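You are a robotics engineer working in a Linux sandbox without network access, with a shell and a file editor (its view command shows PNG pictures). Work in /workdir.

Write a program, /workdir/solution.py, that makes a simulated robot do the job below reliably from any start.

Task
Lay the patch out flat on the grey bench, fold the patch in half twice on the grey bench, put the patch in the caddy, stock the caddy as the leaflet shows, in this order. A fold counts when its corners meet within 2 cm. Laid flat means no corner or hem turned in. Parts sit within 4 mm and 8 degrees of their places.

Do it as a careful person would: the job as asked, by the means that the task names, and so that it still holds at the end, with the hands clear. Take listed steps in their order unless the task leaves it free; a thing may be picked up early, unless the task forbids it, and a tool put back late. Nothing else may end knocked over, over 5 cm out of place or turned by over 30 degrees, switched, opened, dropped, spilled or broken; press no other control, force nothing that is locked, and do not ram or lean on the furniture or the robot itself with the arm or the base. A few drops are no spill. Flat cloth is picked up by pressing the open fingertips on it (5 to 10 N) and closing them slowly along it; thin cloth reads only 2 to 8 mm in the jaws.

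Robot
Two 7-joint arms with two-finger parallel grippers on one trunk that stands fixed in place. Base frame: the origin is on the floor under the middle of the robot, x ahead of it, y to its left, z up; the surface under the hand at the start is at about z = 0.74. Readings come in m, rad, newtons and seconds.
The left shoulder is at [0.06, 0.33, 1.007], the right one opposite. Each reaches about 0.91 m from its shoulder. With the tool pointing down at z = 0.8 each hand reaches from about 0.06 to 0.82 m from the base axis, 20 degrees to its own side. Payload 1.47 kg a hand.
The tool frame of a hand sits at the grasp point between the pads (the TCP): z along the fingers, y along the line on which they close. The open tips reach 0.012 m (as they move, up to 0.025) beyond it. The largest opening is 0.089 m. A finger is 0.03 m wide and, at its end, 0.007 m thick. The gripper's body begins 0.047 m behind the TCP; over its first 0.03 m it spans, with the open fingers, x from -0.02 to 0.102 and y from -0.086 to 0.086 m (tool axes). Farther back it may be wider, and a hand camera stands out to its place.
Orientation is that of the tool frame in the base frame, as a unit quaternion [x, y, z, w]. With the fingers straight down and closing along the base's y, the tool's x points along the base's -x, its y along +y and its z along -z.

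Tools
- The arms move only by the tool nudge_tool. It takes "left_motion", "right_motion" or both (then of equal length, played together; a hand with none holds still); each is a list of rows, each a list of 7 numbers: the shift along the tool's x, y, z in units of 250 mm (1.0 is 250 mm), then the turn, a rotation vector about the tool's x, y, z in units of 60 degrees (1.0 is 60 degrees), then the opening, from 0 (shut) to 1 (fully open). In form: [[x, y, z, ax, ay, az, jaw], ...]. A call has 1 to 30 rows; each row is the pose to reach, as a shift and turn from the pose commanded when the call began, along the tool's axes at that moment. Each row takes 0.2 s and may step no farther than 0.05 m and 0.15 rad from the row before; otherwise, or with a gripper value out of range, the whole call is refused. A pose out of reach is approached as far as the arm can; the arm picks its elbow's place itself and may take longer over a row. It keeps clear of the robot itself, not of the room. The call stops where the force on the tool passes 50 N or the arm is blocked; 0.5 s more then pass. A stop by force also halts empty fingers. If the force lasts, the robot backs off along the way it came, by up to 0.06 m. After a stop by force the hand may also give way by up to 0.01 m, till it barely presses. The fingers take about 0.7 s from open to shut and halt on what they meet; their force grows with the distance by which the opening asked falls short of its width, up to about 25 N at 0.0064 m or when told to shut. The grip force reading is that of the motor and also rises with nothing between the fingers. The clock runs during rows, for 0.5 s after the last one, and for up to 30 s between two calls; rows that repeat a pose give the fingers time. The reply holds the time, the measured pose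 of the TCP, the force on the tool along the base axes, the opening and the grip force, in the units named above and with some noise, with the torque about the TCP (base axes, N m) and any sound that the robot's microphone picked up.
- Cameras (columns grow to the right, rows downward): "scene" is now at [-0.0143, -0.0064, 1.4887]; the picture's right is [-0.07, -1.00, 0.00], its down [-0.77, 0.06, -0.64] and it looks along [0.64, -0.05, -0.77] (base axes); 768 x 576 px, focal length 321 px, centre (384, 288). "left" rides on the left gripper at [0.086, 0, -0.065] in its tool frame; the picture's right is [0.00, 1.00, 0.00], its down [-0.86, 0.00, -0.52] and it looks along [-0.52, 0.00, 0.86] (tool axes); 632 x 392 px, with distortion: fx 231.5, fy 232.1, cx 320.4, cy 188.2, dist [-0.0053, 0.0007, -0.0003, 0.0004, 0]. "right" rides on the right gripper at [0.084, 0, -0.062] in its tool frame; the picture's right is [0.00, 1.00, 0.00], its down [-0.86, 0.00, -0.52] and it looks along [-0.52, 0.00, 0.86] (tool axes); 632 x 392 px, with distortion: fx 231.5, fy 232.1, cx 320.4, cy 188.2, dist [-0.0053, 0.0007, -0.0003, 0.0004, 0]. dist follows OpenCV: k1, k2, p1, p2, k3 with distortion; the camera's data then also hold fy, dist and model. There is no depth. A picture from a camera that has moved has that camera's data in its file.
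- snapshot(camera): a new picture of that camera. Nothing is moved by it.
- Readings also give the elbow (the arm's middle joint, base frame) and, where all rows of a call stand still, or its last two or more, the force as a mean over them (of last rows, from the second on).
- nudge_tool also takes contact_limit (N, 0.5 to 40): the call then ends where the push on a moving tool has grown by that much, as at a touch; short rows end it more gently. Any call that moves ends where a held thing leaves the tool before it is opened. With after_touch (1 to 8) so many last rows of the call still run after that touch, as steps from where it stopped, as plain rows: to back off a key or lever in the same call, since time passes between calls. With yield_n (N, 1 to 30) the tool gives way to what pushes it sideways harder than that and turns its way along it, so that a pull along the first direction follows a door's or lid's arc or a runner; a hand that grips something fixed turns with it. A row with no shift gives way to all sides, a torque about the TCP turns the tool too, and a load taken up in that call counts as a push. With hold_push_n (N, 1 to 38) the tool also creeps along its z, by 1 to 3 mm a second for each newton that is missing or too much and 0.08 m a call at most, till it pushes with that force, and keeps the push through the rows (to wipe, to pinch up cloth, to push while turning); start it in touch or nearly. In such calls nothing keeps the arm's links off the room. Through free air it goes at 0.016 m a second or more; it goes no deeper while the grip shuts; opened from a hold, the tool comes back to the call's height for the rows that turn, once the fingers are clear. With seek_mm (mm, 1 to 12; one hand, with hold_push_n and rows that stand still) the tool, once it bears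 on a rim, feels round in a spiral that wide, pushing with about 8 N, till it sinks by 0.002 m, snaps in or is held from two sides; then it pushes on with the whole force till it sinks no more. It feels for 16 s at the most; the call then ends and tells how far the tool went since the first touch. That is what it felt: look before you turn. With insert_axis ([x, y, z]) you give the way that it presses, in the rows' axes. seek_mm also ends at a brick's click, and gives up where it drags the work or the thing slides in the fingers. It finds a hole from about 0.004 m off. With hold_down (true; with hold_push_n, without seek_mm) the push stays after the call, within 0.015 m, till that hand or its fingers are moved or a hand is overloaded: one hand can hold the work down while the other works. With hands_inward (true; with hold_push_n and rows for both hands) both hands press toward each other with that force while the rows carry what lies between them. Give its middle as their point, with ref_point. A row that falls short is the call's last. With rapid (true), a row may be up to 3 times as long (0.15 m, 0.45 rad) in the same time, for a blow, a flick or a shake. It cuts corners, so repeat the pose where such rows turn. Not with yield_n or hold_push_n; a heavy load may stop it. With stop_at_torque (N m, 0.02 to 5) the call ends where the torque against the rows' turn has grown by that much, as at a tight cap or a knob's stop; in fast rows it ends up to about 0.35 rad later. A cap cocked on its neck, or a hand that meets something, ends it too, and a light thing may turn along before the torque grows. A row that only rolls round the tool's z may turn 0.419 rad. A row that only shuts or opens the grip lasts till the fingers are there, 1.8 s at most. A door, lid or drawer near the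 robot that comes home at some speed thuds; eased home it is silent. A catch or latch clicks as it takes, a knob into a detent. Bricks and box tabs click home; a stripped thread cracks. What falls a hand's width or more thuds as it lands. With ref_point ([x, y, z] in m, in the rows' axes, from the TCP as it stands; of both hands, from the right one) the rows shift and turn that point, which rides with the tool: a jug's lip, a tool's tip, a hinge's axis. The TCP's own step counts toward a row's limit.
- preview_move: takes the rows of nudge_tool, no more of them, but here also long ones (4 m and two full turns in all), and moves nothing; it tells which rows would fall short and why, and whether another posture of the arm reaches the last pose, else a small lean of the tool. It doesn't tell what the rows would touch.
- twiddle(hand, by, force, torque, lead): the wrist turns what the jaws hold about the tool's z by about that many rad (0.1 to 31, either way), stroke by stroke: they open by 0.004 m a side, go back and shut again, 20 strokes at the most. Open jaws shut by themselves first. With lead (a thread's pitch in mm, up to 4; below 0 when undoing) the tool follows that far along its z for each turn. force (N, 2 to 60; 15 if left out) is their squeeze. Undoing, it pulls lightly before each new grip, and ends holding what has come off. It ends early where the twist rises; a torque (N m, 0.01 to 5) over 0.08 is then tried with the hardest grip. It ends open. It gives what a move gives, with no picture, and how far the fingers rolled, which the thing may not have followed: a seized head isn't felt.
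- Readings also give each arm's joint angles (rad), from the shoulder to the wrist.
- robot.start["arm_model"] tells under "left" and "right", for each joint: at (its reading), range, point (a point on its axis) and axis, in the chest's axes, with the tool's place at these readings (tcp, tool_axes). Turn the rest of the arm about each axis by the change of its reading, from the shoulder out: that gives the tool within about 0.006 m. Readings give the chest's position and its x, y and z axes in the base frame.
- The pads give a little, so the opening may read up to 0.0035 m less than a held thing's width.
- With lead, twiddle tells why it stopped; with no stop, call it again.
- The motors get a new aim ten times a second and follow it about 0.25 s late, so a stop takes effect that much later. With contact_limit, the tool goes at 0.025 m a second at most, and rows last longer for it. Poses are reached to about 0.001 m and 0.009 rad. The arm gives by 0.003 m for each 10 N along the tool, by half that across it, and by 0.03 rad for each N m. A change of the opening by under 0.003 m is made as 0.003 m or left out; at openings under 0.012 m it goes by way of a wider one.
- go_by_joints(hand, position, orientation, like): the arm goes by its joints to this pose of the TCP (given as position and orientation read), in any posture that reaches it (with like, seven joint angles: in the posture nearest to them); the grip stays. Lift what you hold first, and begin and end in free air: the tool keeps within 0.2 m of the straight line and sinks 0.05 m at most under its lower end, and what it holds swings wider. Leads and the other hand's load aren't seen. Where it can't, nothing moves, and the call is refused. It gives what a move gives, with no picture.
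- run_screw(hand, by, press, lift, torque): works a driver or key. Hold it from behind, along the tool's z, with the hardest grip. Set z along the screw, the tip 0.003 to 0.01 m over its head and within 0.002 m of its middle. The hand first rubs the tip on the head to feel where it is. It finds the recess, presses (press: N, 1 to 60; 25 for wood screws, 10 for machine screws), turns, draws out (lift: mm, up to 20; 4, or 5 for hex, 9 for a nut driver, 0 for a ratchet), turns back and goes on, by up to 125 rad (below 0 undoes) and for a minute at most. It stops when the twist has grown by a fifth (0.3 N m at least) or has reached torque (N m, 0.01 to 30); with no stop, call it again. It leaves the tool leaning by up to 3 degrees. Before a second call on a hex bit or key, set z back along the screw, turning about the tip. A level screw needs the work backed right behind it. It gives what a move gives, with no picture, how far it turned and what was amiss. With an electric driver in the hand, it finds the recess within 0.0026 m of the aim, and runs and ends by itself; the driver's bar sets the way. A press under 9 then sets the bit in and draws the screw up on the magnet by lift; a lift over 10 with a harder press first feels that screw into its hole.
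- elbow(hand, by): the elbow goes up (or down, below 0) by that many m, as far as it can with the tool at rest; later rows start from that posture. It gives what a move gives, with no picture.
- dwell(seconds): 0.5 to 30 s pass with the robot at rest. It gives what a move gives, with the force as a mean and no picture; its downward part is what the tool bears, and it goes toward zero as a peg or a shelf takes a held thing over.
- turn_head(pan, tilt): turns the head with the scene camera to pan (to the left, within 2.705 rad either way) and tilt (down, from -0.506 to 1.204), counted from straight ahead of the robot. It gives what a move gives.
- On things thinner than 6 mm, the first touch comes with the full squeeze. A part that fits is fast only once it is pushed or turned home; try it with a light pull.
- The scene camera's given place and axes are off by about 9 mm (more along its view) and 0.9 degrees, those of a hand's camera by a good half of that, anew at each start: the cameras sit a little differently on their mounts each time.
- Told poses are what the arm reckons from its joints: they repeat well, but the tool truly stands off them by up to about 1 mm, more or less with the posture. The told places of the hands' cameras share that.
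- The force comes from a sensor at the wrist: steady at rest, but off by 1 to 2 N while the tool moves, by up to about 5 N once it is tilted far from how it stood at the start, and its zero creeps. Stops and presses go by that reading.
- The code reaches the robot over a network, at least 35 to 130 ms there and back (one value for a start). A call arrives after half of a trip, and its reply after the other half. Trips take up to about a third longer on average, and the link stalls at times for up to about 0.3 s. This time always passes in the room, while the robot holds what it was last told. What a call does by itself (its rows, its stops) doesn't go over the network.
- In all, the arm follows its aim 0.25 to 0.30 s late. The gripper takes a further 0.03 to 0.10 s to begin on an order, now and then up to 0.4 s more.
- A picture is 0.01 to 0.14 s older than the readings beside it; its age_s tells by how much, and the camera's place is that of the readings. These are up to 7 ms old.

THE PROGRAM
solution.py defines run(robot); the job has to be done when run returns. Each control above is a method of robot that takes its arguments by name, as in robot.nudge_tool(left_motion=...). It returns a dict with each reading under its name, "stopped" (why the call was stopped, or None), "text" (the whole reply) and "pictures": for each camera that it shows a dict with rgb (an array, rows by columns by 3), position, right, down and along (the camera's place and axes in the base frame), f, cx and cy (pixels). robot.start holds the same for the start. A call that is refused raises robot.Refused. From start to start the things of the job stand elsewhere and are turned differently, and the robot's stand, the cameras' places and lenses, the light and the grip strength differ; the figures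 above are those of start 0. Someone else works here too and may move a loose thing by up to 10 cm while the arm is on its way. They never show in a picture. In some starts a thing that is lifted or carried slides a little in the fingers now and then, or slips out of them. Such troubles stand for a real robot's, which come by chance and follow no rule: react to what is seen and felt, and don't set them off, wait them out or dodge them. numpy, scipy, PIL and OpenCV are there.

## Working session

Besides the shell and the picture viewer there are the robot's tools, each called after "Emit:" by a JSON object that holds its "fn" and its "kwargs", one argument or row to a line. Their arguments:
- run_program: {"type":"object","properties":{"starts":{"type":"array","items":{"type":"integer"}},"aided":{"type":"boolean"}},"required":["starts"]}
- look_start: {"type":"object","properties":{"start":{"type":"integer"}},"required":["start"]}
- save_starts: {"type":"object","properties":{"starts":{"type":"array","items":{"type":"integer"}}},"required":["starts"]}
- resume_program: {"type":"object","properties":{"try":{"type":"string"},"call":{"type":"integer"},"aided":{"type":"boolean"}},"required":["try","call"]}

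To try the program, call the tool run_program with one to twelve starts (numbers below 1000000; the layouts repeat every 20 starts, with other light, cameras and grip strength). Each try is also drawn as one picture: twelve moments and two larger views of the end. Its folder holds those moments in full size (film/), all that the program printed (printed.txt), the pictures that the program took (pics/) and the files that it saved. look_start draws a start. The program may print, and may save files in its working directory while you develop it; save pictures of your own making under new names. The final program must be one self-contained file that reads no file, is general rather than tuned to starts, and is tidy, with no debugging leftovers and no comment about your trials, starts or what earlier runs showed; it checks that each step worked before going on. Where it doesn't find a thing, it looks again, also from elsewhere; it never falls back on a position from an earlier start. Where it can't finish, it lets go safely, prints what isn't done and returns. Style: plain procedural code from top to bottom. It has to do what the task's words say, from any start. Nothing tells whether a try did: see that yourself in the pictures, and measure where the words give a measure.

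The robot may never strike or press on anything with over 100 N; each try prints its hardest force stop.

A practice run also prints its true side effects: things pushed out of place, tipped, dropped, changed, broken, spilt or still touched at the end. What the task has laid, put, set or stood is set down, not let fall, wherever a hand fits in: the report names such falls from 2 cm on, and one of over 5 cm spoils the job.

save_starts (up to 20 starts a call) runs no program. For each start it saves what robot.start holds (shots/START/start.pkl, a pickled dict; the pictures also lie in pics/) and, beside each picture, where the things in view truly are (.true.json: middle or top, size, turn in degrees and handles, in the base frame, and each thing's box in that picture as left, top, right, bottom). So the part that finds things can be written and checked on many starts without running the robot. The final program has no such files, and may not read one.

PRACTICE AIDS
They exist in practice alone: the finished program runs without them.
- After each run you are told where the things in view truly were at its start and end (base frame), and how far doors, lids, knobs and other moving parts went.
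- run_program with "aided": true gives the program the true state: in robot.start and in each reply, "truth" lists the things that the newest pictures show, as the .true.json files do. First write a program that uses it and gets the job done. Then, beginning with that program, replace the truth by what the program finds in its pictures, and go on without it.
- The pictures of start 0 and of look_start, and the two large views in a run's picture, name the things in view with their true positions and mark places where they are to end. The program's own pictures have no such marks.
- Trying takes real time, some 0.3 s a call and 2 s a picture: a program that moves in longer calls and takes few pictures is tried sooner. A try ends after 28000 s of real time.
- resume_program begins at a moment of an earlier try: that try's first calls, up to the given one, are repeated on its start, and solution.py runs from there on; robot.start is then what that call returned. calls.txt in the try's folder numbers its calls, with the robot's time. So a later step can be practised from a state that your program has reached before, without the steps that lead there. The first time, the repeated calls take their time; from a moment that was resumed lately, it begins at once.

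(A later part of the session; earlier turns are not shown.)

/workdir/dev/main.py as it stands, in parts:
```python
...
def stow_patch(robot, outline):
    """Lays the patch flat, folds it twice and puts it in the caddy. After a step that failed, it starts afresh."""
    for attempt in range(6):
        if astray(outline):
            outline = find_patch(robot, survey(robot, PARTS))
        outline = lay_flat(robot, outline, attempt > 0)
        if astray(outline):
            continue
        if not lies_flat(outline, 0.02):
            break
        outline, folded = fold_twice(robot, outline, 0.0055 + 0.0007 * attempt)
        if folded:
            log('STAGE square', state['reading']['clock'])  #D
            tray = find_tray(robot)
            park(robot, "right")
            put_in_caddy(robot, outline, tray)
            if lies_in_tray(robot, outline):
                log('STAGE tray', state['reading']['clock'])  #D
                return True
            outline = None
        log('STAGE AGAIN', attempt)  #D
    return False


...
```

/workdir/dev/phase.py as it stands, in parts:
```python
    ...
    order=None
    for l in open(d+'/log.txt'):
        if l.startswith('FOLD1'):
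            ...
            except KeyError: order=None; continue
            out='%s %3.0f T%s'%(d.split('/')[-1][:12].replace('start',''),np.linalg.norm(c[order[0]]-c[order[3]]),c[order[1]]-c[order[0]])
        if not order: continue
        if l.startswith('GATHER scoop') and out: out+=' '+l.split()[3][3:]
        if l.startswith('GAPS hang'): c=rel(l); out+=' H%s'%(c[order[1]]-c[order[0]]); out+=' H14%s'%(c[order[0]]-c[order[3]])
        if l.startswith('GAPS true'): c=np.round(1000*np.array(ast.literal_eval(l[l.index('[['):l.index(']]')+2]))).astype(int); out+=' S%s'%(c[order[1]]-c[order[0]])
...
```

```bash
cd /workdir; grep -H "^SKEW" runs/053_*/log.txt | sed 's/runs\/053_start//; s/\/log.txt//' | tr '\n' ' '; echo; sed -i "s/; out+=' H14%s'%(c\[order\[0\]\]-c\[order\[3\]\])//; s/c\[order\[1\]\]-c\[order\[0\]\])$/c[order[1]]-c[order[0]])/" dev/phase.py; python3 dev/phase.py 053 | sed -E 's/\[ +/[/g; s/  +/ /g'; python3 dev/layers.py 053 | paste - - | sed -E 's/\[ +/[/g; s/\s\s+/ /g'; grep -h "^SHAPE\|^FOLD0" runs/053_*/log.txt | sed -E 's/box \[([0-9.]+) +([0-9.]+) [^]]*\]/\1x\2/; s/hems \[[^]]*\] //; s/0\.//g; s/area [0-9]+ //; s/  +/ /g; s/SHAPE//' | tr -d '\n' | sed 's/FOLD0/\n/g'
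```

```text
180:SKEW [0.001, 0.001] 181:SKEW [-0.002, 0.002] 182:SKEW [-0.002, 0.002] 184:SKEW [-0.002, 0.002] 185:SKEW [-0.002, 0.002] 186:SKEW [-0.002, 0.002] 187:SKEW [0.001, 0.001] 189:SKEW [-0.002, 0.002] 191:SKEW [-0.002, 0.002] 194:SKEW [-0.002, 0.002] 196:SKEW [-0.002, 0.002] 198:SKEW [-0.002, 0.002] 
053_181 325 T[0 1 -2] 092 024 H[-2 2 0] S[0 2 2] H[-1 5 -1] S[-3 6 1] H[-1 0 2] S[0 2 2] S[0 2 2] F[0 2 2] z 0.765
053_181 321 T[4 1 -2] 024 032 H[-9 7 -1] S[1 3 3] H[-13 10 -3] S[-3 7 3] H[-4 6 1] S[2 3 3] S[2 3 3] F[2 3 3] z 0.764
053_182 306 T[4 0 -4] 028 024 H[-11 2 -2] S[0 4 14] H[-7 9 -6] S[-5 10 13] H[-11 -2 0] S[0 2 13] S[0 2 13] F[-1 0 6] z 0.753
053_184 333 T[-4 -1 -2] 025 029 H[1 4 2] S[2 4 2] H[4 9 -2] S[-1 8 0] H[-1 2 3] S[3 2 2] S[2 3 2] F[1 2 2] z 0.76
053_184 335 T[-1 -1 -1] 025 025 H[1 2 -2] S[2 3 1] H[3 5 -3] S[-2 5 0] H[0 -2 1] S[1 2 1] S[2 2 1] F[1 2 2] z 0.759
053_185 309 T[4 -2 -3] 028 024 H[-1 -2 0] S[-2 -2 3] H[-20 -5 -3] S[-3 -2 3] H[-21 -8 0] S[0 -4 2] S[1 -4 3] F[0 -4 2] z 0.756
053_185 300 T[-5 2 -16] 024 024 H[-12 -7 14] S[10 1 13] H[-23 4 3] S[5 8 13] H[-53 34 79] S[10 0 12] S[10 0 12] F[5 0 8] z 0.759
053_186 331 T[-8 -24 0] 028 028 H[1 -20 1] S[9 -19 -1] H[-7 -16 -2] S[-1 -5 3] H[-14 -31 79] S[2 -6 4] S[3 -7 5] F[2 -7 2] z 0.756
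053_187 310 T[3 0 -1] 028 028 H[-34 54 41] S[-1 2 1] H[-13 -1 -2] S[-4 3 0] H[-10 16 79] S[0 0 2] S[1 0 2] F[-1 0 1] z 0.755
053_189 327 T[-6 -12 2] 024 029 H[-15 -16 7] S[5 -6 -1] H[0 3 -2] S[-1 2 1] H[-11 -16 8] S[5 -5 0] S[5 -4 0] F[3 -4 1] z 0.76
053_191 327 T[1 2 -12] 029 029 H[-2 1 1] S[2 3 2] H[-1 10 -1] S[0 7 1] H[-1 2 5] S[2 3 2] S[2 3 2] F[1 1 2] z 0.759
053_194 312 T[-1 0 -2] 029 023 H[-1 5 4] S[3 5 2] H[-17 10 -3] S[-5 11 0] H[-2 2 3] S[3 3 2] S[3 3 2] F[1 2 2] z 0.757
053_194 332 T[-1 1 -1] 023 023 H[-8 4 2] S[2 5 2] H[-10 4 1] S[0 5 2] H[-6 0 4] S[2 3 2] S[2 3 2] F[1 3 2] z 0.757
053_196 334 T[-14 -27 -3] 027 023 H[-16 -27 11] S[15 -25 2] H[-3 -22 12] S[12 -23 2] H[-9 -27 13] S[17 -27 3] S[14 -28 3] F[15 -28 2] z 0.765
053_196 333 T[-8 -10 -1] 031 023 H[-8 -8 8] S[6 -3 2] H[-1 0 2] S[2 2 2] H[0 -7 8] S[5 -2 2] S[5 -2 2] F[4 -2 2] z 0.76
053_198 309 T[5 -2 -2] 027 023 H[-7 0 -6] S[-3 2 1] H[-4 4 -10] S[-9 4 -1] H[-1 -4 -3] S[-2 0 1] S[-2 0 1] F[-4 1 1] z 0.759
053_start181 325 T f[0 -1] h[11 1] fold2 [[0,2,2],[-4,1,6],[13,6,24]] max 28 
053_start181 321 T f[-4 -1] h[-1 -11] fold2 [[2,3,3],[-13,11,5],[-11,0,12]] max 18 
053_start182 306 T f[-4 0] h[3 1] fold2 [[-1,0,6],[-3,2,5],[0,2,12]] max 12 
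053_start184 333 T f[4 1] h[5 1] fold2 [[1,2,2],[-7,1,4],[-5,0,5]] max 8 
053_start184 335 T f[1 1] h[0 0] fold2 [[1,2,2],[0,-1,4],[0,-2,6]] max 6 
053_start185 309 T f[-4 2] h[0 -2] fold2 [[0,-4,2],[-1,-1,4],[0,-2,5]] max 5 
053_start185 300 T f[5 -2] h[11 6] fold2 [[5,0,8],[-1,1,11],[5,2,13]] max 14 
053_start186 331 T f[8 24] h[9 -4] fold2 [[2,-7,2],[1,-4,5],[5,-5,8]] max 11 
053_start187 310 T f[-3 0] h[1 0] fold2 [[-1,0,1],[-2,0,3],[1,0,5]] max 5 
053_start189 327 T f[6 12] h[10 -3] fold2 [[3,-4,1],[-9,-2,6],[2,-5,6]] max 13 
053_start191 327 T f[-1 -2] h[3 -6] fold2 [[1,1,2],[-3,1,4],[2,-4,7]] max 8 
053_start194 312 T f[1 0] h[0 -2] fold2 [[1,2,2],[-2,0,3],[-2,0,5]] max 5 
053_start194 332 T f[1 -1] h[2 1] fold2 [[1,3,2],[-6,1,11],[-5,0,13]] max 14 
053_start196 334 T f[14 27] h[11 -3] fold2 [[15,-28,2],[12,-15,6],[23,-18,7]] max 32 
053_start196 333 T f[8 10] h[4 -2] fold2 [[4,-2,2],[0,-4,6],[4,-5,7]] max 9 
053_start198 309 T f[-5 2] h[0 -1] fold2 [[-4,1,1],[-1,0,3],[-4,0,6]] max 7 
fold2 16 mean [[1.9, -1.8, 2.5], [-2.4, -0.6, 5.4], [1.8, -1.9, 8.8]] sd [[4.0, 7.3, 1.8], [5.2, 4.9, 2.4], [7.6, 5.0, 4.9]]	

 311x334 gaps [005 006 006 009] 334x158 gaps [009 005 005 003] 334x158 gaps [01 006 003 004] 159x168 gaps [005 006 005 004]
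 313x333 gaps [008 003 012 006] 157x336 gaps [007 003 006 006] 331x157 gaps [006 009 003 006] 171x162 gaps [005 004 005 011]
 334x31 gaps [01 007 006 008]
 316x338 gaps [009 007 008 002] 319x171 gaps [008 008 002 004] 319x17 gaps [006 008 002 003] 171x161 gaps [004 007 004 007]
 317x335 gaps [008 008 008 004] 326x181 gaps [015 015 007 006]
 315x333 gaps [005 011 004 008] 16x337 gaps [008 006 002 006] 336x16 gaps [006 006 005 004] 167x163 gaps [007 002 005 006]
 313x337 gaps [006 008 004 004] 337x16 gaps [007 008 004 002] 336x159 gaps [007 007 004 004] 167x162 gaps [005 002 004 006]
 333x314 gaps [009 004 007 008] 315x169 gaps [008 007 004 002] 315x168 gaps [006 006 002 004] 169x159 gaps [003 006 005 006]
 312x332 gaps [012 004 009 003] 17x318 gaps [007 004 004 009] 313x17 gaps [007 005 005 005] 17x159 gaps [005 008 007 005]
 317x336 gaps [007 006 006 003] 166x34 gaps [009 004 005 013] 34x167 gaps [014 012 005 006] 16x167 gaps [003 006 004 003]
 335x318 gaps [009 008 007 009] 17x319 gaps [005 002 003 008] 318x17 gaps [008 006 003 004] 159x171 gaps [005 005 004 003]
 338x314 gaps [004 01 005 01 ]
 316x335 gaps [007 006 005 009] 34x159 gaps [006 011 007 003] 338x16 gaps [007 011 006 004] 161x171 gaps [009 004 004 004]
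 316x335 gaps [005 007 008 008] 159x339 gaps [01 002 002 01 ] 337x159 gaps [008 012 003 003] 162x17 gaps [007 006 003 005]
 335x313 gaps [007 009 008 007] 323x314 gaps [008 01 013 011]
 339x314 gaps [008 01 008 006] 327x316 gaps [01 012 013 016]
 335x314 gaps [006 008 006 008] 172x316 gaps [008 004 003 007] 315x17 gaps [006 007 003 003] 171x16 gaps [004 007 005 003]
 317x335 gaps [004 007 005 004] 16x337 gaps [005 003 004 005] 336x16 gaps [007 007 002 004] 169x161 gaps [005 003 004 004]
 316x334 gaps [005 004 007 005] 167x342 gaps [014 008 006 013] 341x168 gaps [015 015 007 007] 169x171 gaps [006 013 007 009]
 312x337 gaps [004 009 009 01 ] 157x343 gaps [013 017 003 006] 339x157 gaps [006 012 01 004] 161x166 gaps [005 006 005 004]
 336x315 gaps [007 006 008 005] 168x317 gaps [006 003 004 007] 316x17 gaps [007 007 003 005] 171x159 gaps [004 007 006 005]
 333x311 gaps [006 006 011 008]
```

```bash
cd /workdir; for d in runs/053_*; do echo -n "$(basename $d | cut -c10-): "; grep -hE "^(ACTION|WIPE|FLAT|STAGE|APEX|GATHER hang)" $d/log.txt | uniq | sed -E 's/FLAT\? area 0\.([0-9]{3}).*/\1/; s/ACTION [0-9]+ (.).*/\1/; s/APEX None//; s/APEX.*/A/; s/WIPE/w/; s/STAGE flat.*/FLAT/; s/STAGE strip.*/STRIP/; s/STAGE AGAIN/\n     AGAIN/; s/STAGE end.*/END/; s/GATHER hang 0\.0*([0-9]+)/(\1)/' | tr '\n' ' ' | sed -E 's/ +/ /g; s/ 0/ /g'; echo; done; tail -12 runs/053_start191/log.txt | cut -c1-200
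```

```text
180: 025 h (16) 38 e 63 e 100 w 101 e 103 w 103 e 103 w 103 e 101 w 103 e 101 w 102 e 103 w 102 e 103 w 102 h (24) 73 e 90 e 89 e END 
181: 023 h (32) 38 e 76 e 96 w 100 FLAT STRIP AGAIN 25 h A (24) 41 e 54 e 99 w 100 FLAT STRIP AGAIN 26 h A (15) 37 e 46 e 56 e 67 e 99 w 99 FLAT END 
182: 024 h (28) 35 e 49 e 62 e 101 w 102 FLAT STRIP AGAIN 26 h A (24) 49 e 60 e 91 e 100 w 102 FLAT AGAIN 53 h (24) 30 e 37 e 36 e 59 e 76 e 81 e END 
184: 021 h (58) 33 e 66 e 99 w 101 FLAT STRIP AGAIN 25 h A (25) 51 h (29) 37 e 48 e 98 w 100 e 101 w 102 FLAT STRIP AGAIN 26 h A (25) 44 e 66 e END 
185: 023 h (32) 37 e 51 e 98 w 100 FLAT STRIP AGAIN 25 h A (38) 16 h (73) 17 h (32) 20 h (28) 14 h (46) 24 h (28) 68 e 99 w 100 FLAT STRIP AGAIN 25 h A (21) 40 e 44 e END 
186: 023 h (36) 42 e 50 e 70 e 72 e 82 e 101 w 102 FLAT STRIP AGAIN 25 h A (6) 14 h (32) 39 e 32 h (56) 30 h (71) 34 e 53 e 95 w 97 e 96 e 92 e END 
187: 022 h (28) 40 e 50 e 100 w 102 FLAT STRIP AGAIN 26 h A (28) 29 e 33 e 28 e 44 e 40 e 38 h (36) 37 e 91 e 100 w 100 e 102 w 101 FLAT END 
189: 023 h (16) 48 e 49 e 76 e 76 e 77 h (19) 46 h (19) 40 e 59 e 91 e 97 w 102 FLAT STRIP AGAIN 26 h A (24) 45 e 15 h (64) 16 h (4) 36 h (19) 42 e 47 e END 
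191: 023 h (32) 35 e 86 e 92 e 90 e 101 w 102 e 98 w 103 FLAT STRIP AGAIN 26 h A (26) 39 e 46 e 51 e 49 e 101 w 101 FLAT AGAIN 95 w 102 FLAT AGAIN END 
194: 021 h (2) 38 e 55 e 100 w 102 FLAT STRIP AGAIN 26 h A (2) 39 e 54 e 82 e 102 w 103 FLAT STRIP AGAIN 26 h A (2) 33 h (29) 43 e 52 e 94 e 100 w END 
196: 023 h (16) 45 e 49 e 82 e 101 w 101 FLAT STRIP AGAIN 26 h A (23) 40 e 46 e 63 e 98 w 99 e 98 w 100 FLAT STRIP AGAIN 25 h A (23) 31 e 57 e END 
198: 022 h (32) 35 e 31 e 33 h (76) 30 e 44 e 45 e 84 e 99 w 99 e 101 w 101 FLAT STRIP AGAIN 26 h A (27) 34 e 30 e 60 e 100 w 99 FLAT END 
 861.5 ( 2903)  r [0.4425, 0.0737, 0.9354] [83.0, 0.0, -0.0] F[-0.1, 0.3, 1.0] w0.0301 g0.0 q[0.6, 0.3, 0.2, 1.7, -0.1, 1.1, -0.6] l [0.4821, 0.3568, 0.9359] [83.0, 0.0, 0.0] F[0.5, -0.3, 0.8] w0.0304
 863.8 ( 2906)  r [0.3182, -0.2009, 1.0578] [45.0, -0.0, 0.0] F[-0.1, 0.1, 0.9] w0.0602 g0.0 q[0.4, -0.7, 0.0, 2.4, 0.0, 1.4, -0.3]
 868.4 ( 2909)  l [0.2544, 0.2703, 1.1478] [-0.0, 22.0, -0.0] F[0.6, 0.1, 0.7] w0.089 g0.1 q[-0.1, -1.2, 0.2, 2.4, 0.2, 1.6, 0.0]
 869.9 ( 2912)  l [0.2843, 0.2186, 1.198] [0.0, 22.0, -0.0] F[0.6, -0.1, 0.7] w0.089 g0.1 q[-0.1, -1.0, 0.3, 2.2, 0.2, 1.6, 0.1]
PIC 39 see [[0.243, 0.086, 0.741], [0.561, 0.056, 0.764], [0.592, 0.354, 0.747], [0.297, 0.393, 0.741]] 0.93 0.765
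GAPS fold1 [[318, -30, 23], [349, 268, 6], [54, 307, 0]] max 440 pairs 312 0.93 0.765
SHAPE box [0.327 0.316 0.327 0.316] area 0.0966 hems [0.328 0.308 0.298 0.313] gaps [0.01  0.012 0.013 0.016]
STAGE AGAIN
 871.8 ( 2916)  r [0.33, -0.4201, 1.0495] [20.0, -0.0, -0.0] F[0.0, 0.1, 1.0] w0.0602 g0.1 q[-0.3, -0.7, -0.0, 2.4, -0.0, 1.4, -0.7]
 873.6 ( 2918)  l [0.3502, 0.5501, 1.0601] [-0.0, 0.0, -0.0] F[0.5, 0.1, 0.7] w0.089 g0.1 q[-0.6, -0.4, -0.0, 2.2, -0.0, 1.4, -0.6]
GAPS end [[318, -30, 23], [349, 268, 6], [54, 307, 0]] max 440 pairs 312 0.93 0.765
STAGE end 873.6 False ['eyelet tin', 'needle case', 'twine spool', 'beeswax block', 'pole splint', 'seam sealer bottle', 'patch tape roll']
```

```bash
cd /workdir; ls dev; wc -l dev/*.py; cat dev/folds.py
```

```text
base0.py
cal007.pkl
calib.py
cloth.py
cloth_051.py
cloth_old.py
core.py
corners.py
data.py
dbg.py
exp1.py
exp10.py
exp11.py
exp12.py
exp13.py
exp14.py
exp15.py
exp16.py
exp17.py
exp18.py
exp19.py
exp2.py
exp20.py
exp21.py
exp22.py
exp23.py
exp24.py
exp25.py
exp26.py
exp27.py
exp28.py
exp29.py
exp3.py
exp4.py
exp5.py
exp6.py
exp7.py
exp8.py
exp9.py
f.sh
folds.py
folds_038.py
folds_039.py
folds_040.py
folds_041.py
folds_042.py
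folds_046.py
folds_050.py
folds_051.py
folds_052.py
g.sh
hands.py
hands_030.py
hands_051.py
hands_052.py
ik.py
kin.py
km.py
last.py
layers.py
lib.py
main.py
main_052.py
mk.sh
mont.py
p.sh
phase.py
r.sh
rack.py
s.sh
seq.py
show.sh
stock.py
stock_049.py
survey.py
survey_0.py
survey_051.py
t_cal.py
t_edge.py
wipe_old.py
zoom.py
    47 dev/base0.py
    74 dev/calib.py
   129 dev/cloth.py
   118 dev/cloth_051.py
   246 dev/cloth_old.py
   191 dev/core.py
    16 dev/corners.py
    15 dev/data.py
    55 dev/dbg.py
    79 dev/exp1.py
    21 dev/exp10.py
    23 dev/exp11.py
    37 dev/exp12.py
    30 dev/exp13.py
    33 dev/exp14.py
    37 dev/exp15.py
    39 dev/exp16.py
    11 dev/exp17.py
    37 dev/exp18.py
    18 dev/exp19.py
    26 dev/exp2.py
    24 dev/exp20.py
    12 dev/exp21.py
    15 dev/exp22.py
    25 dev/exp23.py
    42 dev/exp24.py
    13 dev/exp25.py
     6 dev/exp26.py
    23 dev/exp27.py
    20 dev/exp28.py
   170 dev/exp29.py
    21 dev/exp3.py
    19 dev/exp4.py
    26 dev/exp5.py
    33 dev/exp6.py
    35 dev/exp7.py
    31 dev/exp8.py
    34 dev/exp9.py
   190 dev/folds.py
   128 dev/folds_038.py
   131 dev/folds_039.py
   124 dev/folds_040.py
   139 dev/folds_041.py
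   131 dev/folds_042.py
   180 dev/folds_046.py
   173 dev/folds_050.py
   173 dev/folds_051.py
   200 dev/folds_052.py
   329 dev/hands.py
   369 dev/hands_030.py
   317 dev/hands_051.py
   326 dev/hands_052.py
    20 dev/ik.py
    18 dev/kin.py
    24 dev/km.py
     7 dev/last.py
    23 dev/layers.py
     5 dev/lib.py
   145 dev/main.py
   145 dev/main_052.py
    15 dev/mont.py
    19 dev/phase.py
    22 dev/rack.py
     9 dev/seq.py
   224 dev/stock.py
   149 dev/stock_049.py
   279 dev/survey.py
   175 dev/survey_0.py
   277 dev/survey_051.py
    25 dev/t_cal.py
     5 dev/t_edge.py
    13 dev/wipe_old.py
    15 dev/zoom.py
  6355 total
INWARD = {"left": -1, "right": 1}
OVERHANG = 0.026
SKEW = [-0.002, 0.002]


def drop_crease(robot, hands, jaw):
    """Lets go of a crease and tips it forward as the fingers leave."""
    move(robot, {hand: [changed(measured(hand), jaw=jaw)] for hand in hands})
    move(robot, {hand: [changed(measured(hand), z=measured(hand)[2] + 0.03, xy=measured(hand)[:2] + [0.03, 0]),
                        changed(measured(hand), z=measured(hand)[2] + 0.07, xy=measured(hand)[:2] + [0.04, 0])] for hand in hands})
    let_go(robot, hands, jaw)


def first_fold(robot, outline):
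    """Pinches the patch at both ends of its middle line, lifts it till it hangs double, lowers it before the bench
    and draws it on over the front edge, which keeps both halves taut."""
    right, left = middle_line(outline, 90)
    line, front = bearing(left - right), state["front"]
    log('FOLD1', right.round(4), left.round(4), tp('own_corners'))  #D
    inward, jaw = 0.012 * unit(line), 0.042
    grasps = {"right": (right + inward + [SKEW[0], 0], line, jaw, np.zeros(2)), "left": (left - inward + [SKEW[1], 0], line, jaw, np.zeros(2))}
    held = pinch(robot, grasps, (0.0,))
    log('GATHER', width('right'), width('left'))  #D
    if held:
        span = span_now()
        y = state["limit"] + 0.04 + span / 2
        held = carry(robot, [(middle_now(), 0.2, line_now(), span), ([front + 0.05, y], 0.2, 90, span)])
    if held:
        span = stretch(robot, 0.2, 0.04)
        gaps(robot, 'hang')  #D
        held = (carry(robot, [([front - 0.035, y], 0.2, 90, span), ([front - 0.035, y], 0.04, 90, span), ([front + 0.02, y], 0.02, 90, span)], lean=(-20, 0), step=0.035)
                and carry(robot, [([front + 0.2, y], 0.011, 90, span)], step=0.03))
        gaps(robot, 'drawn')  #D
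    set_down(robot)
    drop_crease(robot, grasps, 0.03)
    park(robot, "right")
    return see_patch(robot, [front + 0.14, state["limit"] + 0.2])


def slide_patch(robot, xy, heading, stations):
    """Presses the left hand's open fingertips on the patch and slides it over the bench. A station: place and heading."""
    jaw, lean = 0.08, -14 if stations[-1][0][0] < 0.34 else 0
    if hover(robot, {"left": (xy, heading, jaw, None)}, lean=lean):
        move(robot, {"left": [measured("left")] * 8}, hold_push_n=3)
        p = measured("left")
        move(robot, {"left": [changed(p, xy=p[:2] + place - xy, heading=turn, lean=turned(p[4:6], turn - heading)) for place, turn in stations]},
             step=0.015, turn=0.1, hold_push_n=3)
    let_go(robot, ["left"], jaw)


def scoop_pose(hand, tip, height, lean, jaw, roll=0):
    """A hand's pose, pointing down and toward the other hand, with the lower finger's tip at this place and height."""
    side = INWARD[hand]
    p = pose(tip, state["bench_z"] + height, -side * roll, jaw, (0, side * lean))
    _, y, z = rotation(p).as_matrix().T
    p[:3] -= side * y * jaw / 2 + tips_beyond_tcp(jaw) * z
    return p


def sweep(robot, tips, stations, **options):
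    """Takes scooping hands through stations: ahead of and inward from their tips' places, height, lean and opening."""
    return move(robot, {hand: [scoop_pose(hand, tip + [ahead, INWARD[hand] * inward], *stance)
                               for ahead, inward, *stance in stations] for hand, tip in tips.items()}, **options)


def scoop(robot, corners):
    """Takes corners that stand out over the bench's front edge by their faces: a finger dips beside each, goes under it
    and raises it, then the other shuts on it. Gives the places of the fingertips."""
    tips = {hand: np.array([state["front"] - 0.023, y + INWARD[hand] * 0.021]) for hand, y in corners.items()}
    sweep(robot, tips, [(0, -0.08, 0.15, 45, 0.066), (0, -0.06, 0.02, 45, 0.066)])
    sweep(robot, tips, [(0, -0.026, -0.033, 45, 0.066), (0, -0.003, -0.033, 45, 0.066)], step=0.015, contact_limit=6)
    sweep(robot, tips, [(0, 0, 0.004, 45, 0.045), (0.008, 0, 0.006, 45, 0.045)], step=0.008)
    tips = {hand: tip + [0.008, 0] for hand, tip in tips.items()}
    sweep(robot, tips, [(0, 0, 0.006, 45, jaw) for jaw in (0.036, 0.027, 0.018, 0.009, 0, 0, 0)])
    for hand in tips: log('GATHER scoop', hand, width(hand), state['reading'][hand + '_grip_force'])  #D
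    return tips


def slide_to_edge(robot, outline):
    """Slides the patch square to the bench till its near end stands out over the front edge, clear of the parts.
    Gives the near corners, reckoned from the far ones since the end droops."""
    lengths, y = sides_of(ordered_corners(outline))[[0, 2], None], max(0.22, state["limit"] + 0.12)
    for attempt in range(4):
        corners = ordered_corners(outline)
        turn = bearing(corners[1] + corners[2] - corners[0] - corners[3])
        near = corners[1:3] - lengths * unit(turn)
        middle = (near + corners[1:3]).mean(0) / 2
        squared = middle + np.array([turned(corner - middle, -turn) for corner in near])
        shift = np.array([state["front"] - OVERHANG - squared[:, 0].mean(), y - squared[0, 1]])
        log('GAPS slide', shift.round(4), round(turn, 1), near.round(4).tolist(), tp('own_corners'), state["front"] - OVERHANG, y)  #D
        if abs(shift[0]) < 0.004 and abs(shift[1]) < 0.015 and abs(turn) < 3:
            return near
        slide_patch(robot, middle, turn, [(middle + shift, 0)])
        outline = see_patch(robot, middle + shift)
        if outline is None:
            break
    return None


def turn_strip(robot, outline):
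    """Turns the strip on the bench till its open hems face the right hand."""
    near, far = middle_line(outline, 0)
    place = np.array([state["front"] + 0.19, max(0.3, state["limit"] + 0.2)])
    slide_patch(robot, (near + far) / 2, bearing(far - near), [(place, 0), (place, 90)])
    return see_patch(robot, place)


def scene_corners(robot, expected):
    """The strip's near corners as the head sees them; the expected ones if it sees none near to those."""
    cam = snapshot(robot, "scene")
    keep('scene', cam)  #D
    outline = outline_of(cam, state["bench_z"] + 0.003)[0]
    if outline is None or np.abs(near_corners(outline) - expected).max() > 0.12:
        log('GAPS scene unexpected')  #D
        return expected
    return near_corners(outline)


def withdraw(robot, tips, height, lean):
    """Opens scooping hands and draws the lower fingers out from under the corners."""
    sweep(robot, tips, [(0, inward, height + rise, lean - upright, 0.02) for inward, rise, upright in
                        ((0.003, 0, 0), (-0.015, 0.003, 3), (-0.035, 0.022, 10), (-0.04, 0.16, 15))], step=0.02)


def lay_end_back(robot, tips, corners, scene_error):
    """Lifts the held end, draws the strip on over the front edge and lays that end back on the free one, as the head sees it."""
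    sweep(robot, tips, [(ahead, 0.004, height, lean, 0) for ahead, height, lean in
                        ((0.03, 0.06, 50), (0.12, 0.2, 65), (0.16, 0.35, 65))])
    if not both_hold():
        set_down(robot)
        let_go(robot, tips)
        return
    sweep(robot, tips, [(-0.03, 0.004, height, 65, 0) for height in (0.35, 0.23)])
    gaps(robot, 'hang')  #D
    sweep(robot, tips, [(ahead, 0.004, height, 60, 0) for ahead, height in ((0.1, 0.19), (0.2, 0.13), (0.25, 0.12))], step=0.03)
    for stations in (((0.14, 0.135, 60), (0.07, 0.09, 55)), ((0.02, 0.035, 50), (0, 0.012, 45))):
        way = scene_corners(robot, corners + scene_error + [0.075, 0]) - scene_error - corners
        log('GAPS true', tp('own_corners'), 'free', (way + corners).round(4).tolist(), way.round(4).tolist())  #D
        aims = {hand: tips[hand] + [way[k, 0] - 0.006, way[:, 1].mean()] for k, hand in enumerate(("right", "left"))}
        sweep(robot, aims, [(ahead, 0.003, height, lean, 0) for ahead, height, lean in stations], step=0.02)
    withdraw(robot, aims, 0.012, 45)


def second_fold(robot, outline):
    """Takes one end of the strip by its corners and lays it on the other."""
    state["reading"] = robot.turn_head(pan=0.7, tilt=1.1)
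    corners = ordered_corners(outline)[[0, 3]]
    scene_error = scene_corners(robot, corners) - corners
    log('FOLD2 scene error', scene_error.round(4).tolist())  #D
    corners = slide_to_edge(robot, outline)
    if corners is None:
        return see_patch(robot, work_middle())
    tips = scoop(robot, {"right": corners[0, 1], "left": corners[1, 1]})
    if both_hold():
        lay_end_back(robot, tips, corners, scene_error)
    else:
        withdraw(robot, tips, 0.006, 45)
    park(robot, "right")
    return see_patch(robot, corners.mean(0) + [0.15, 0])


def trailing(xy, height, hang, lean):
    """The right hand's pose with the packet's corner: as it lies (hang 0) or with its diagonal upright (hang 1)."""
    p = pose(xy, state["bench_z"] + height, -45 * hang, 0, hang * np.array([-25, 25]) + (1 - hang) * np.array([0, lean]))
    p[:3] -= tips_beyond_tcp(0) * rotation(p).apply([0, 0, 1.0])
    return p


def put_in_caddy(robot, outline, tray):
    """Lifts the packet by its four open corners and trails it down in the tray along its diagonal."""
    corners = slide_to_edge(robot, outline)
    park(robot, "left")
    if corners is None:
        return
    gaps(robot, 'slid')  #D
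    start, end = scoop(robot, {"right": corners[0, 1]})["right"], tray + [-0.066, -0.06]
    if not holds("right"):
        withdraw(robot, {"right": start}, 0.006, 45)
        return
    move(robot, {"right": [trailing(start + 0.02, 0.08, 0.5, 45), trailing(start + [0.05, 0.02], 0.2, 1, 45),
                           trailing([start[0] + 0.03, state["limit"] + 0.06], 0.32, 1, 45)]})
    if holds("right"):
        move(robot, {"right": [trailing(end + 0.135, 0.32, 1, 45)]})
        tidy_posture(robot, "right")
        gaps(robot, 'carried')  #D
    if holds("right"):
        move(robot, {"right": [trailing(end + ahead, height, hang, 28) for ahead, height, hang in
                               ((0.135, 0.22, 1), (0.113, 0.176, 1), (0.064, 0.106, 0.7), (0.014, 0.041, 0.2), (0, 0.02, 0))]}, step=0.03)
        withdraw(robot, {"right": end}, 0.02, 28)
    let_go(robot, ["right"])
```

```bash
cd /workdir; cat dev/main.py; cat dev/exp29.py; cat dev/mk.sh; cat dev/dbg.py
```

```text
def patch_place(cams):
    """Where the survey's pictures show the patch, or None."""
    blob = largest_blob(share(cams, ["patch"], 0.01) > 0.6)
    return plan_places()[blob].mean(0) if blob.sum() > 500 else None


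def fetch_patch(robot, place):
    """Takes the patch from among the parts or out of the caddy, and sets it down on the free bench."""
    cam = look(robot, "right", pose(place - [0.09, 0], state["bench_z"] + 0.3, 0, JAW_MAX, (22, 0)))
    keep('fetch', cam)  #D
    outline = outline_of(cam, state["bench_z"] + 0.015)[0]
    if outline is None:
        return
    spots = middle_of(outline) + 0.01 * (np.array(list(np.ndindex(21, 21))) - 10)
    xy = max(spots, key=lambda xy: 2 * min(inside(outline, xy), 0.04) + min(room_from_parts(xy), 0.07) - 0.1 * np.linalg.norm(xy - place))
    heading, jaw = azimuth("right", xy), 0.06
    move(robot, {"right": [tips_at("right", xy, height, heading, jaw, level=True) for height in (0.17, 0.09)]})
    move(robot, {"right": [tips_at("right", xy, 0.0, heading, jaw, level=True)]}, step=0.01, contact_limit=3)
    if tips_of("right")[2] < state["bench_z"] + 0.028:
        gather(robot, "right", jaw)
    move(robot, {"right": [changed(measured("right"), z=measured("right")[2] + 0.1)]}, step=0.025)
    set_down(robot)
    let_go(robot, ["right"])


def find_patch(robot, cams):
    """The outline of the patch that a survey shows, once it lies on the free bench; None if it isn't found."""
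    place = patch_place(cams)
    log('PLACE', place, state['limit'])  #D
    if place is not None and place[1] < state["limit"] - 0.08:
        fetch_patch(robot, place)
        place = work_middle()
    park(robot, "right")
    return None if place is None else see_patch(robot, place)


def halves(outline):
    """The sides that a fold can leave of this rectangle."""
    sides = sides_of(box_of(outline))[:2]
    return [sides / [2, 1], sides / [1, 2]]


def has_shape(outline, shapes, slack):
    """Whether the outline is a full rectangle with one of these pairs of sides. Layers that lie askew make it larger."""
    shape('SHAPE', outline)  #D
    if outline is None:
        return False
    sides = np.sort(sides_of(box_of(outline))[:2])
    return (min(np.abs(sides - np.sort(pair)).max() for pair in shapes) < slack
            and np.linalg.norm(corner_gaps(outline), axis=1).max() < slack + 0.005)


def fold_twice(robot, flat, slack):
    """Folds the flat patch twice. Gives its outline, and whether both folds came out true."""
    log('STAGE flat', state['reading']['clock'], tp('lies_open')); shape('FOLD0', flat)  #D
    strip = first_fold(robot, flat)
    gaps(robot, 'fold1')  #D
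    if not has_shape(strip, halves(flat), slack):
        return strip, False
    outline = turn_strip(robot, strip)
    gaps(robot, 'turned')  #D
    if not has_shape(outline, halves(flat), slack + 0.003):
        return outline, False
    log('STAGE strip', state['reading']['clock'])  #D
    packet = second_fold(robot, outline)
    gaps(robot, 'fold2')  #D
    return packet, has_shape(packet, halves(strip), slack)


def find_tray(robot):
    """Looks whether the caddy still stands where it was, else for it. Gives the middle of its tray."""
    if see_seat(robot, next(iter(PARTS))) is None:
        survey(robot, PARTS)
    return state["caddy"][:2] + turned(np.array(TRAY_MIDDLE), state["caddy"][2])


def lies_in_tray(robot, packet):
    """Whether the packet lies within the tray, as large as it was on the bench."""
    tray = find_tray(robot)
    cam = look(robot, "right", pose(tray - [0.07, 0], state["bench_z"] + 0.24, 0, JAW_MAX, (22, 0)))
    keep('tray', cam); gaps(robot, 'tray')  #D
    outline = outline_of(cam, state["bench_z"] + 0.015)[0]
    if not has_shape(outline, [sides_of(box_of(packet))[:2]], 0.02):
        return False
    reach = np.abs((outline - tray) @ np.array([unit(state["caddy"][2]), unit(state["caddy"][2] + 90)]).T).max(0)
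    return np.all(reach < np.array(TRAY_SIZE) / 2 + 0.004)


def stow_patch(robot, outline):
    """Lays the patch flat, folds it twice and puts it in the caddy. After a step that failed, it starts afresh."""
    for attempt in range(6):
        if astray(outline):
            outline = find_patch(robot, survey(robot, PARTS))
        outline = lay_flat(robot, outline, attempt > 0)
        if astray(outline):
            continue
        if not lies_flat(outline, 0.02):
            break
        outline, folded = fold_twice(robot, outline, 0.0055 + 0.0007 * attempt)
        if folded:
            log('STAGE square', state['reading']['clock'])  #D
            tray = find_tray(robot)
            park(robot, "right")
            put_in_caddy(robot, outline, tray)
            if lies_in_tray(robot, outline):
                log('STAGE tray', state['reading']['clock'])  #D
                return True
            outline = None
        log('STAGE AGAIN', attempt)  #D
    return False


def let_go_safely(robot):
    """Sets down whatever the hands still hold."""
    if width("right") > 0.012 and width("right") > state["pose"]["right"][6] + 0.003:
        across = width("right")
        move(robot, {"right": [changed(measured("right"), z=state["bench_z"] + 0.16)]})
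        put_down(robot, np.array([state["front"] + 0.1, state["limit"] + 0.04]), 0, 0.002, across)
    set_down(robot)
    let_go(robot, ["left", "right"])


def run(robot):
    begin(robot)
    stowed, loose = False, list(PARTS)
    try:
        cams = survey(robot, PARTS, calibrate=True)
        if len(state["parts"]) < len(PARTS):
            cams = survey(robot, PARTS)
        note_free_bench()
        stowed = stow_patch(robot, find_patch(robot, cams))
        while stowed and loose and stock_part(robot, loose[0], loose):
            state["parts"].pop(loose.pop(0), None)
    except Exception as trouble:
        log(__import__('traceback').format_exc())  #D
        print("Stopped by:", trouble)
        let_go_safely(robot)
    for hand in ("right", "left"):
        rest(robot, hand)
    gaps(robot, 'end'); log('STAGE end', state['reading']['clock'], stowed, loose)  #D
    if not stowed:
        print("Not done: the patch does not lie folded twice in the caddy.")
    if loose:
        print("Not done: these parts are not in their seats:", ", ".join(loose))

def patch_place(cams):
    """Where the survey's pictures show the patch, or None."""
    blob = largest_blob(share(cams, ["patch"], 0.01) > 0.6)
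    return plan_places()[blob].mean(0) if blob.sum() > 500 else None


def fetch_patch(robot, place):
    """Takes the patch from among the parts or out of the caddy, and sets it down on the free bench."""
    cam = look(robot, "right", pose(place - [0.09, 0], state["bench_z"] + 0.3, 0, JAW_MAX, (22, 0)))
    keep('fetch', cam)  #D
    outline = outline_of(cam, state["bench_z"] + 0.015)[0]
    if outline is None:
        return
    spots = middle_of(outline) + 0.01 * (np.array(list(np.ndindex(21, 21))) - 10)
    xy = max(spots, key=lambda xy: 2 * min(inside(outline, xy), 0.04) + min(room_from_parts(xy), 0.07) - 0.1 * np.linalg.norm(xy - place))
    heading, jaw = azimuth("right", xy), 0.06
    move(robot, {"right": [tips_at("right", xy, height, heading, jaw, level=True) for height in (0.17, 0.09)]})
    move(robot, {"right": [tips_at("right", xy, 0.0, heading, jaw, level=True)]}, step=0.01, contact_limit=3)
    if tips_of("right")[2] < state["bench_z"] + 0.028:
        gather(robot, "right", jaw)
    move(robot, {"right": [changed(measured("right"), z=measured("right")[2] + 0.1)]}, step=0.025)
    set_down(robot)
    let_go(robot, ["right"])


def find_patch(robot, cams):
    """The outline of the patch that a survey shows, once it lies on the free bench; None if it isn't found."""
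    place = patch_place(cams)
    log('PLACE', place, state['limit'])  #D
    if place is not None and place[1] < state["limit"] - 0.08:
        fetch_patch(robot, place)
        place = work_middle()
    park(robot, "right")
    return None if place is None else see_patch(robot, place)


def halves(outline):
    """The sides that a fold can leave of this rectangle."""
    sides = sides_of(box_of(outline))[:2]
    return [sides / [2, 1], sides / [1, 2]]


def has_shape(outline, shapes, slack):
    """Whether the outline is a full rectangle with one of these pairs of sides. Layers that lie askew make it larger."""
    shape('SHAPE', outline)  #D
    if outline is None:
        return False
    sides = np.sort(sides_of(box_of(outline))[:2])
    return (min(np.abs(sides - np.sort(pair)).max() for pair in shapes) < slack
            and np.linalg.norm(corner_gaps(outline), axis=1).max() < slack + 0.005)


def fold_twice(robot, flat, slack):
    """Folds the flat patch twice. Gives its outline, and whether both folds came out true."""
    log('STAGE flat', state['reading']['clock'], tp('lies_open')); shape('FOLD0', flat)  #D
    strip = first_fold(robot, flat)
    gaps(robot, 'fold1')  #D
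    if not has_shape(strip, halves(flat), slack):
        return strip, False
    outline = turn_strip(robot, strip)
    gaps(robot, 'turned')  #D
    if not has_shape(outline, halves(flat), slack + 0.003):
        return outline, False
    log('STAGE strip', state['reading']['clock'])  #D
    packet = second_fold(robot, outline)
    gaps(robot, 'fold2')  #D
    return packet, has_shape(packet, halves(strip), slack)


def find_tray(robot):
    """Looks whether the caddy still stands where it was, else for it. Gives the middle of its tray."""
    if see_seat(robot, next(iter(PARTS))) is None:
        survey(robot, PARTS)
    return state["caddy"][:2] + turned(np.array(TRAY_MIDDLE), state["caddy"][2])


def lies_in_tray(robot, packet):
    """Whether the packet lies within the tray, as large as it was on the bench."""
    tray = find_tray(robot)
    cam = look(robot, "right", pose(tray - [0.07, 0], state["bench_z"] + 0.24, 0, JAW_MAX, (22, 0)))
    keep('tray', cam); gaps(robot, 'tray')  #D
    outline = outline_of(cam, state["bench_z"] + 0.015)[0]
    if not has_shape(outline, [sides_of(box_of(packet))[:2]], 0.02):
        return False
    reach = np.abs((outline - tray) @ np.array([unit(state["caddy"][2]), unit(state["caddy"][2] + 90)]).T).max(0)
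    return np.all(reach < np.array(TRAY_SIZE) / 2 + 0.004)


def stow_patch(robot, outline):
    """Lays the patch flat, folds it twice and puts it in the caddy. After a step that failed, it starts afresh."""
    for attempt in range(6):
        if astray(outline):
            outline = find_patch(robot, survey(robot, PARTS))
        outline = lay_flat(robot, outline, attempt > 0)
        if astray(outline):
            continue
        if not lies_flat(outline, 0.02):
            break
        outline, folded = fold_twice(robot, outline, 0.0055 + 0.0007 * attempt)
        if folded:
            log('STAGE square', state['reading']['clock'])  #D
            tray = find_tray(robot)
            park(robot, "right")
            put_in_caddy(robot, outline, tray)
            if lies_in_tray(robot, outline):
                log('STAGE tray', state['reading']['clock'])  #D
                return True
            outline = None
        log('STAGE AGAIN', attempt)  #D
    return False


def let_go_safely(robot):
    """Sets down whatever the hands still hold."""
    if width("right") > 0.012 and width("right") > state["pose"]["right"][6] + 0.003:
        across = width("right")
        move(robot, {"right": [changed(measured("right"), z=state["bench_z"] + 0.16)]})
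        put_down(robot, np.array([state["front"] + 0.1, state["limit"] + 0.04]), 0, 0.002, across)
    set_down(robot)
    let_go(robot, ["left", "right"])


def run(robot):
    begin(robot)
    stowed, loose = False, list(PARTS)
    try:
        cams = survey(robot, PARTS, calibrate=True)
        if len(state["parts"]) < len(PARTS):
            cams = survey(robot, PARTS)
        note_free_bench()
        stowed = stow_patch(robot, find_patch(robot, cams))
        while stowed and loose and stock_part(robot, loose[0], loose):
            state["parts"].pop(loose.pop(0), None)
    except Exception as trouble:
        log(__import__('traceback').format_exc())  #D
        print("Stopped by:", trouble)
        let_go_safely(robot)
    for hand in ("right", "left"):
        rest(robot, hand)
    gaps(robot, 'end'); log('STAGE end', state['reading']['clock'], stowed, loose)  #D
    if not stowed:
        print("Not done: the patch does not lie folded twice in the caddy.")
    if loose:
        print("Not done: these parts are not in their seats:", ", ".join(loose))
def lay_end_back(robot, tips, corners, scene_error):
    sweep(robot, tips, [(ahead, 0.004, height, lean, 0, roll) for ahead, height, lean, roll in ((0.03, 0.06, 50, 10), (0.12, 0.2, 65, 45), (0.16, 0.35, 65, 60))])
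    for k,roll in enumerate((60,0,60)):
        if k: sweep(robot, tips, [(0.22, 0.004, 0.24, 65, 0, roll), (0.16, 0.004, 0.35, 65, 0, roll)])
        sweep(robot, tips, [(-0.03, 0.004, height, 65, 0, roll) for height in (0.35, 0.23)])
        gaps(robot, 'hang')
        sweep(robot, tips, [(ahead, 0.004, height, 60, 0, roll) for ahead, height in ((0.1, 0.19), (0.2, 0.13), (0.25, 0.12))], step=0.03)
        if k<2: scene_corners(robot, corners + scene_error + [0.075, 0]); log('GAPS true', tp('own_corners'))
    for stations in (((0.14, 0.135, 60, 30), (0.07, 0.09, 55, 0)), ((0.02, 0.035, 50, 0), (0, 0.012, 45, 0))):
        way = scene_corners(robot, corners + scene_error + [0.075, 0]) - scene_error - corners
        log('GAPS true', tp('own_corners'), 'free', (way + corners).round(4).tolist(), way.round(4).tolist())
        aims = {hand: tips[hand] + [way[k, 0] - 0.006, way[:, 1].mean()] for k, hand in enumerate(("right", "left"))}
        sweep(robot, aims, [(ahead, 0.003, height, lean, 0, roll) for ahead, height, lean, roll in stations], step=0.02)
    withdraw(robot, aims, 0.012, 45)

def stow_patch(robot, outline):
    CAP[0]=3100
    if np.random.default_rng(int(1e4*abs(robot.start['left_position'][0]))).random()<0.3: SKEW[:]=[0.001,0.001]
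    log('SKEW',SKEW)
    for attempt in range(3):
        outline = lay_flat(robot, outline, attempt > 0)
        if astray(outline) or not lies_flat(outline, 0.02): break
        outline, folded = fold_twice(robot, outline, 0.012)
        log('STAGE AGAIN')
    return False
#!/bin/bash
cd /workdir; cat dev/core.py dev/calib.py dev/cloth.py dev/survey.py dev/hands.py dev/folds.py dev/stock.py dev/dbg.py dev/$1.py > solution.py; echo "$2" >> solution.py

import time, pickle, os
_T0=time.time()
def log(*a):
    with open('log.txt','a') as f: print(*a,file=f)
def trace(hands):
    r=state['reading']
    extra=[l for l in r['text'].split('\n') if not l.startswith(('left_','right_','chest','head','clock')) and 'joints allow' not in l]
    log('%6.1f (%5.0f)'%(r['clock'],time.time()-_T0), r['stopped'] or '', *[f"{h[0]} {np.round(measured(h)[:3],4).tolist()} {np.round(measured(h)[3:6]).tolist()} F{r[h+'_force']} w{r[h+'_gripper_width']} g{r[h+'_grip_force']} q{np.round(r[h+'_joint angles'],1).tolist()}" for h in hands], *extra)
def truth(name='patch'):
    for t in state.get('truth') or []:
        if t['name']==name: return t
_N=[0]
def keep(label,cam):
    t=truth()
    _N[0]+=1
    log('PIC',_N[0],label,*([t['own_corners'],t['lies_open'],t['top_z']] if t and label in ('see','scene','tray') else []))
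    pickle.dump({'cam':cam,'truth':state.get('truth'),'label':label},open('k%03d_%s.pkl'%(_N[0],label),'wb'))
def own_corners(robot):
    if robot.start.get('truth') is None: return np.zeros((4,3))
    snapshot(robot,'scene'); t=truth()
    if t is None:
        for c in ('left','right'):
            snapshot(robot,c); t=t or truth()
    return np.array(t['own_corners']) if t else np.zeros((4,3))
def gaps(robot,label):
    c=own_corners(robot); t=truth() or {}
    d=np.linalg.norm(c[:,None]-c[None],axis=2)
    log('GAPS',label,np.round(1000*(c-c[0]))[1:].astype(int).tolist(),'max %.0f pairs %.0f'%(1000*d.max(),1000*min(max(d[0,1],d[2,3]),max(d[0,3],d[1,2]))),t.get('lies_open'),t.get('top_z')); return c
def true_survey():
    b=truth('grey bench')['top']; state['front']=b[0]-0.355; state['left_edge']=b[1]+0.62; state['held_x']=0
    parts=[t for t in state['truth'] if 'tilt' in t and t['name'] not in ('leaflet','caddy')]
    state['obstacles']=[(np.array(t['centre'][:2]),max(t['size'][:2])/2,t['size'][2]) for t in parts]
    lf=truth('leaflet')
    state['limit']=max([t['centre'][1]+(0.07 if t['size'][2]>0.06 else 0.055) for t in parts]+[0.0,lf['centre'][1]+0.26 if lf else b[1]+0.12])
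    log('SURVEY',state['front'],state['limit'])
_W={}
def watch():
    for t in state.get('truth') or []:
        if 'tilt' in t:
            c=np.array(t['centre']); o=_W.get(t['name'])
            if o is not None and np.linalg.norm(c-o)>0.0025: log('  MOVED',t['name'],o,c,t['tilt'],t['yaw'])
            _W[t['name']]=c
def in_hand(name):
    t=truth(name)
    if t: log('INHAND',name,np.round(1000*(np.array(t['centre'][:2])-measured('right')[:2]),1),'foot %.1f'%(1000*(t['foot_top_z'][0]-.74-foot_height(name))),'tilt',t['tilt'],'yaw',t['yaw'])
def tp(key):
    return (truth() or {'own_corners':np.zeros((4,3)).tolist(),'lies_open':None})[key]
def shape(label,o):
    if o is None: return log(label,None)
    log(label,'box',np.round(sides_of(box_of(o)),3),'area %.4f'%area_of(o),'hems',np.round(sides_of(hem_corners(o)),3),'gaps',np.round(np.linalg.norm(corner_gaps(o),axis=1),3))
CAP=[1e9]
def cap():
    if time.time()-_T0>CAP[0]:
        CAP[0]=1e9; raise RuntimeError('time cap')
```

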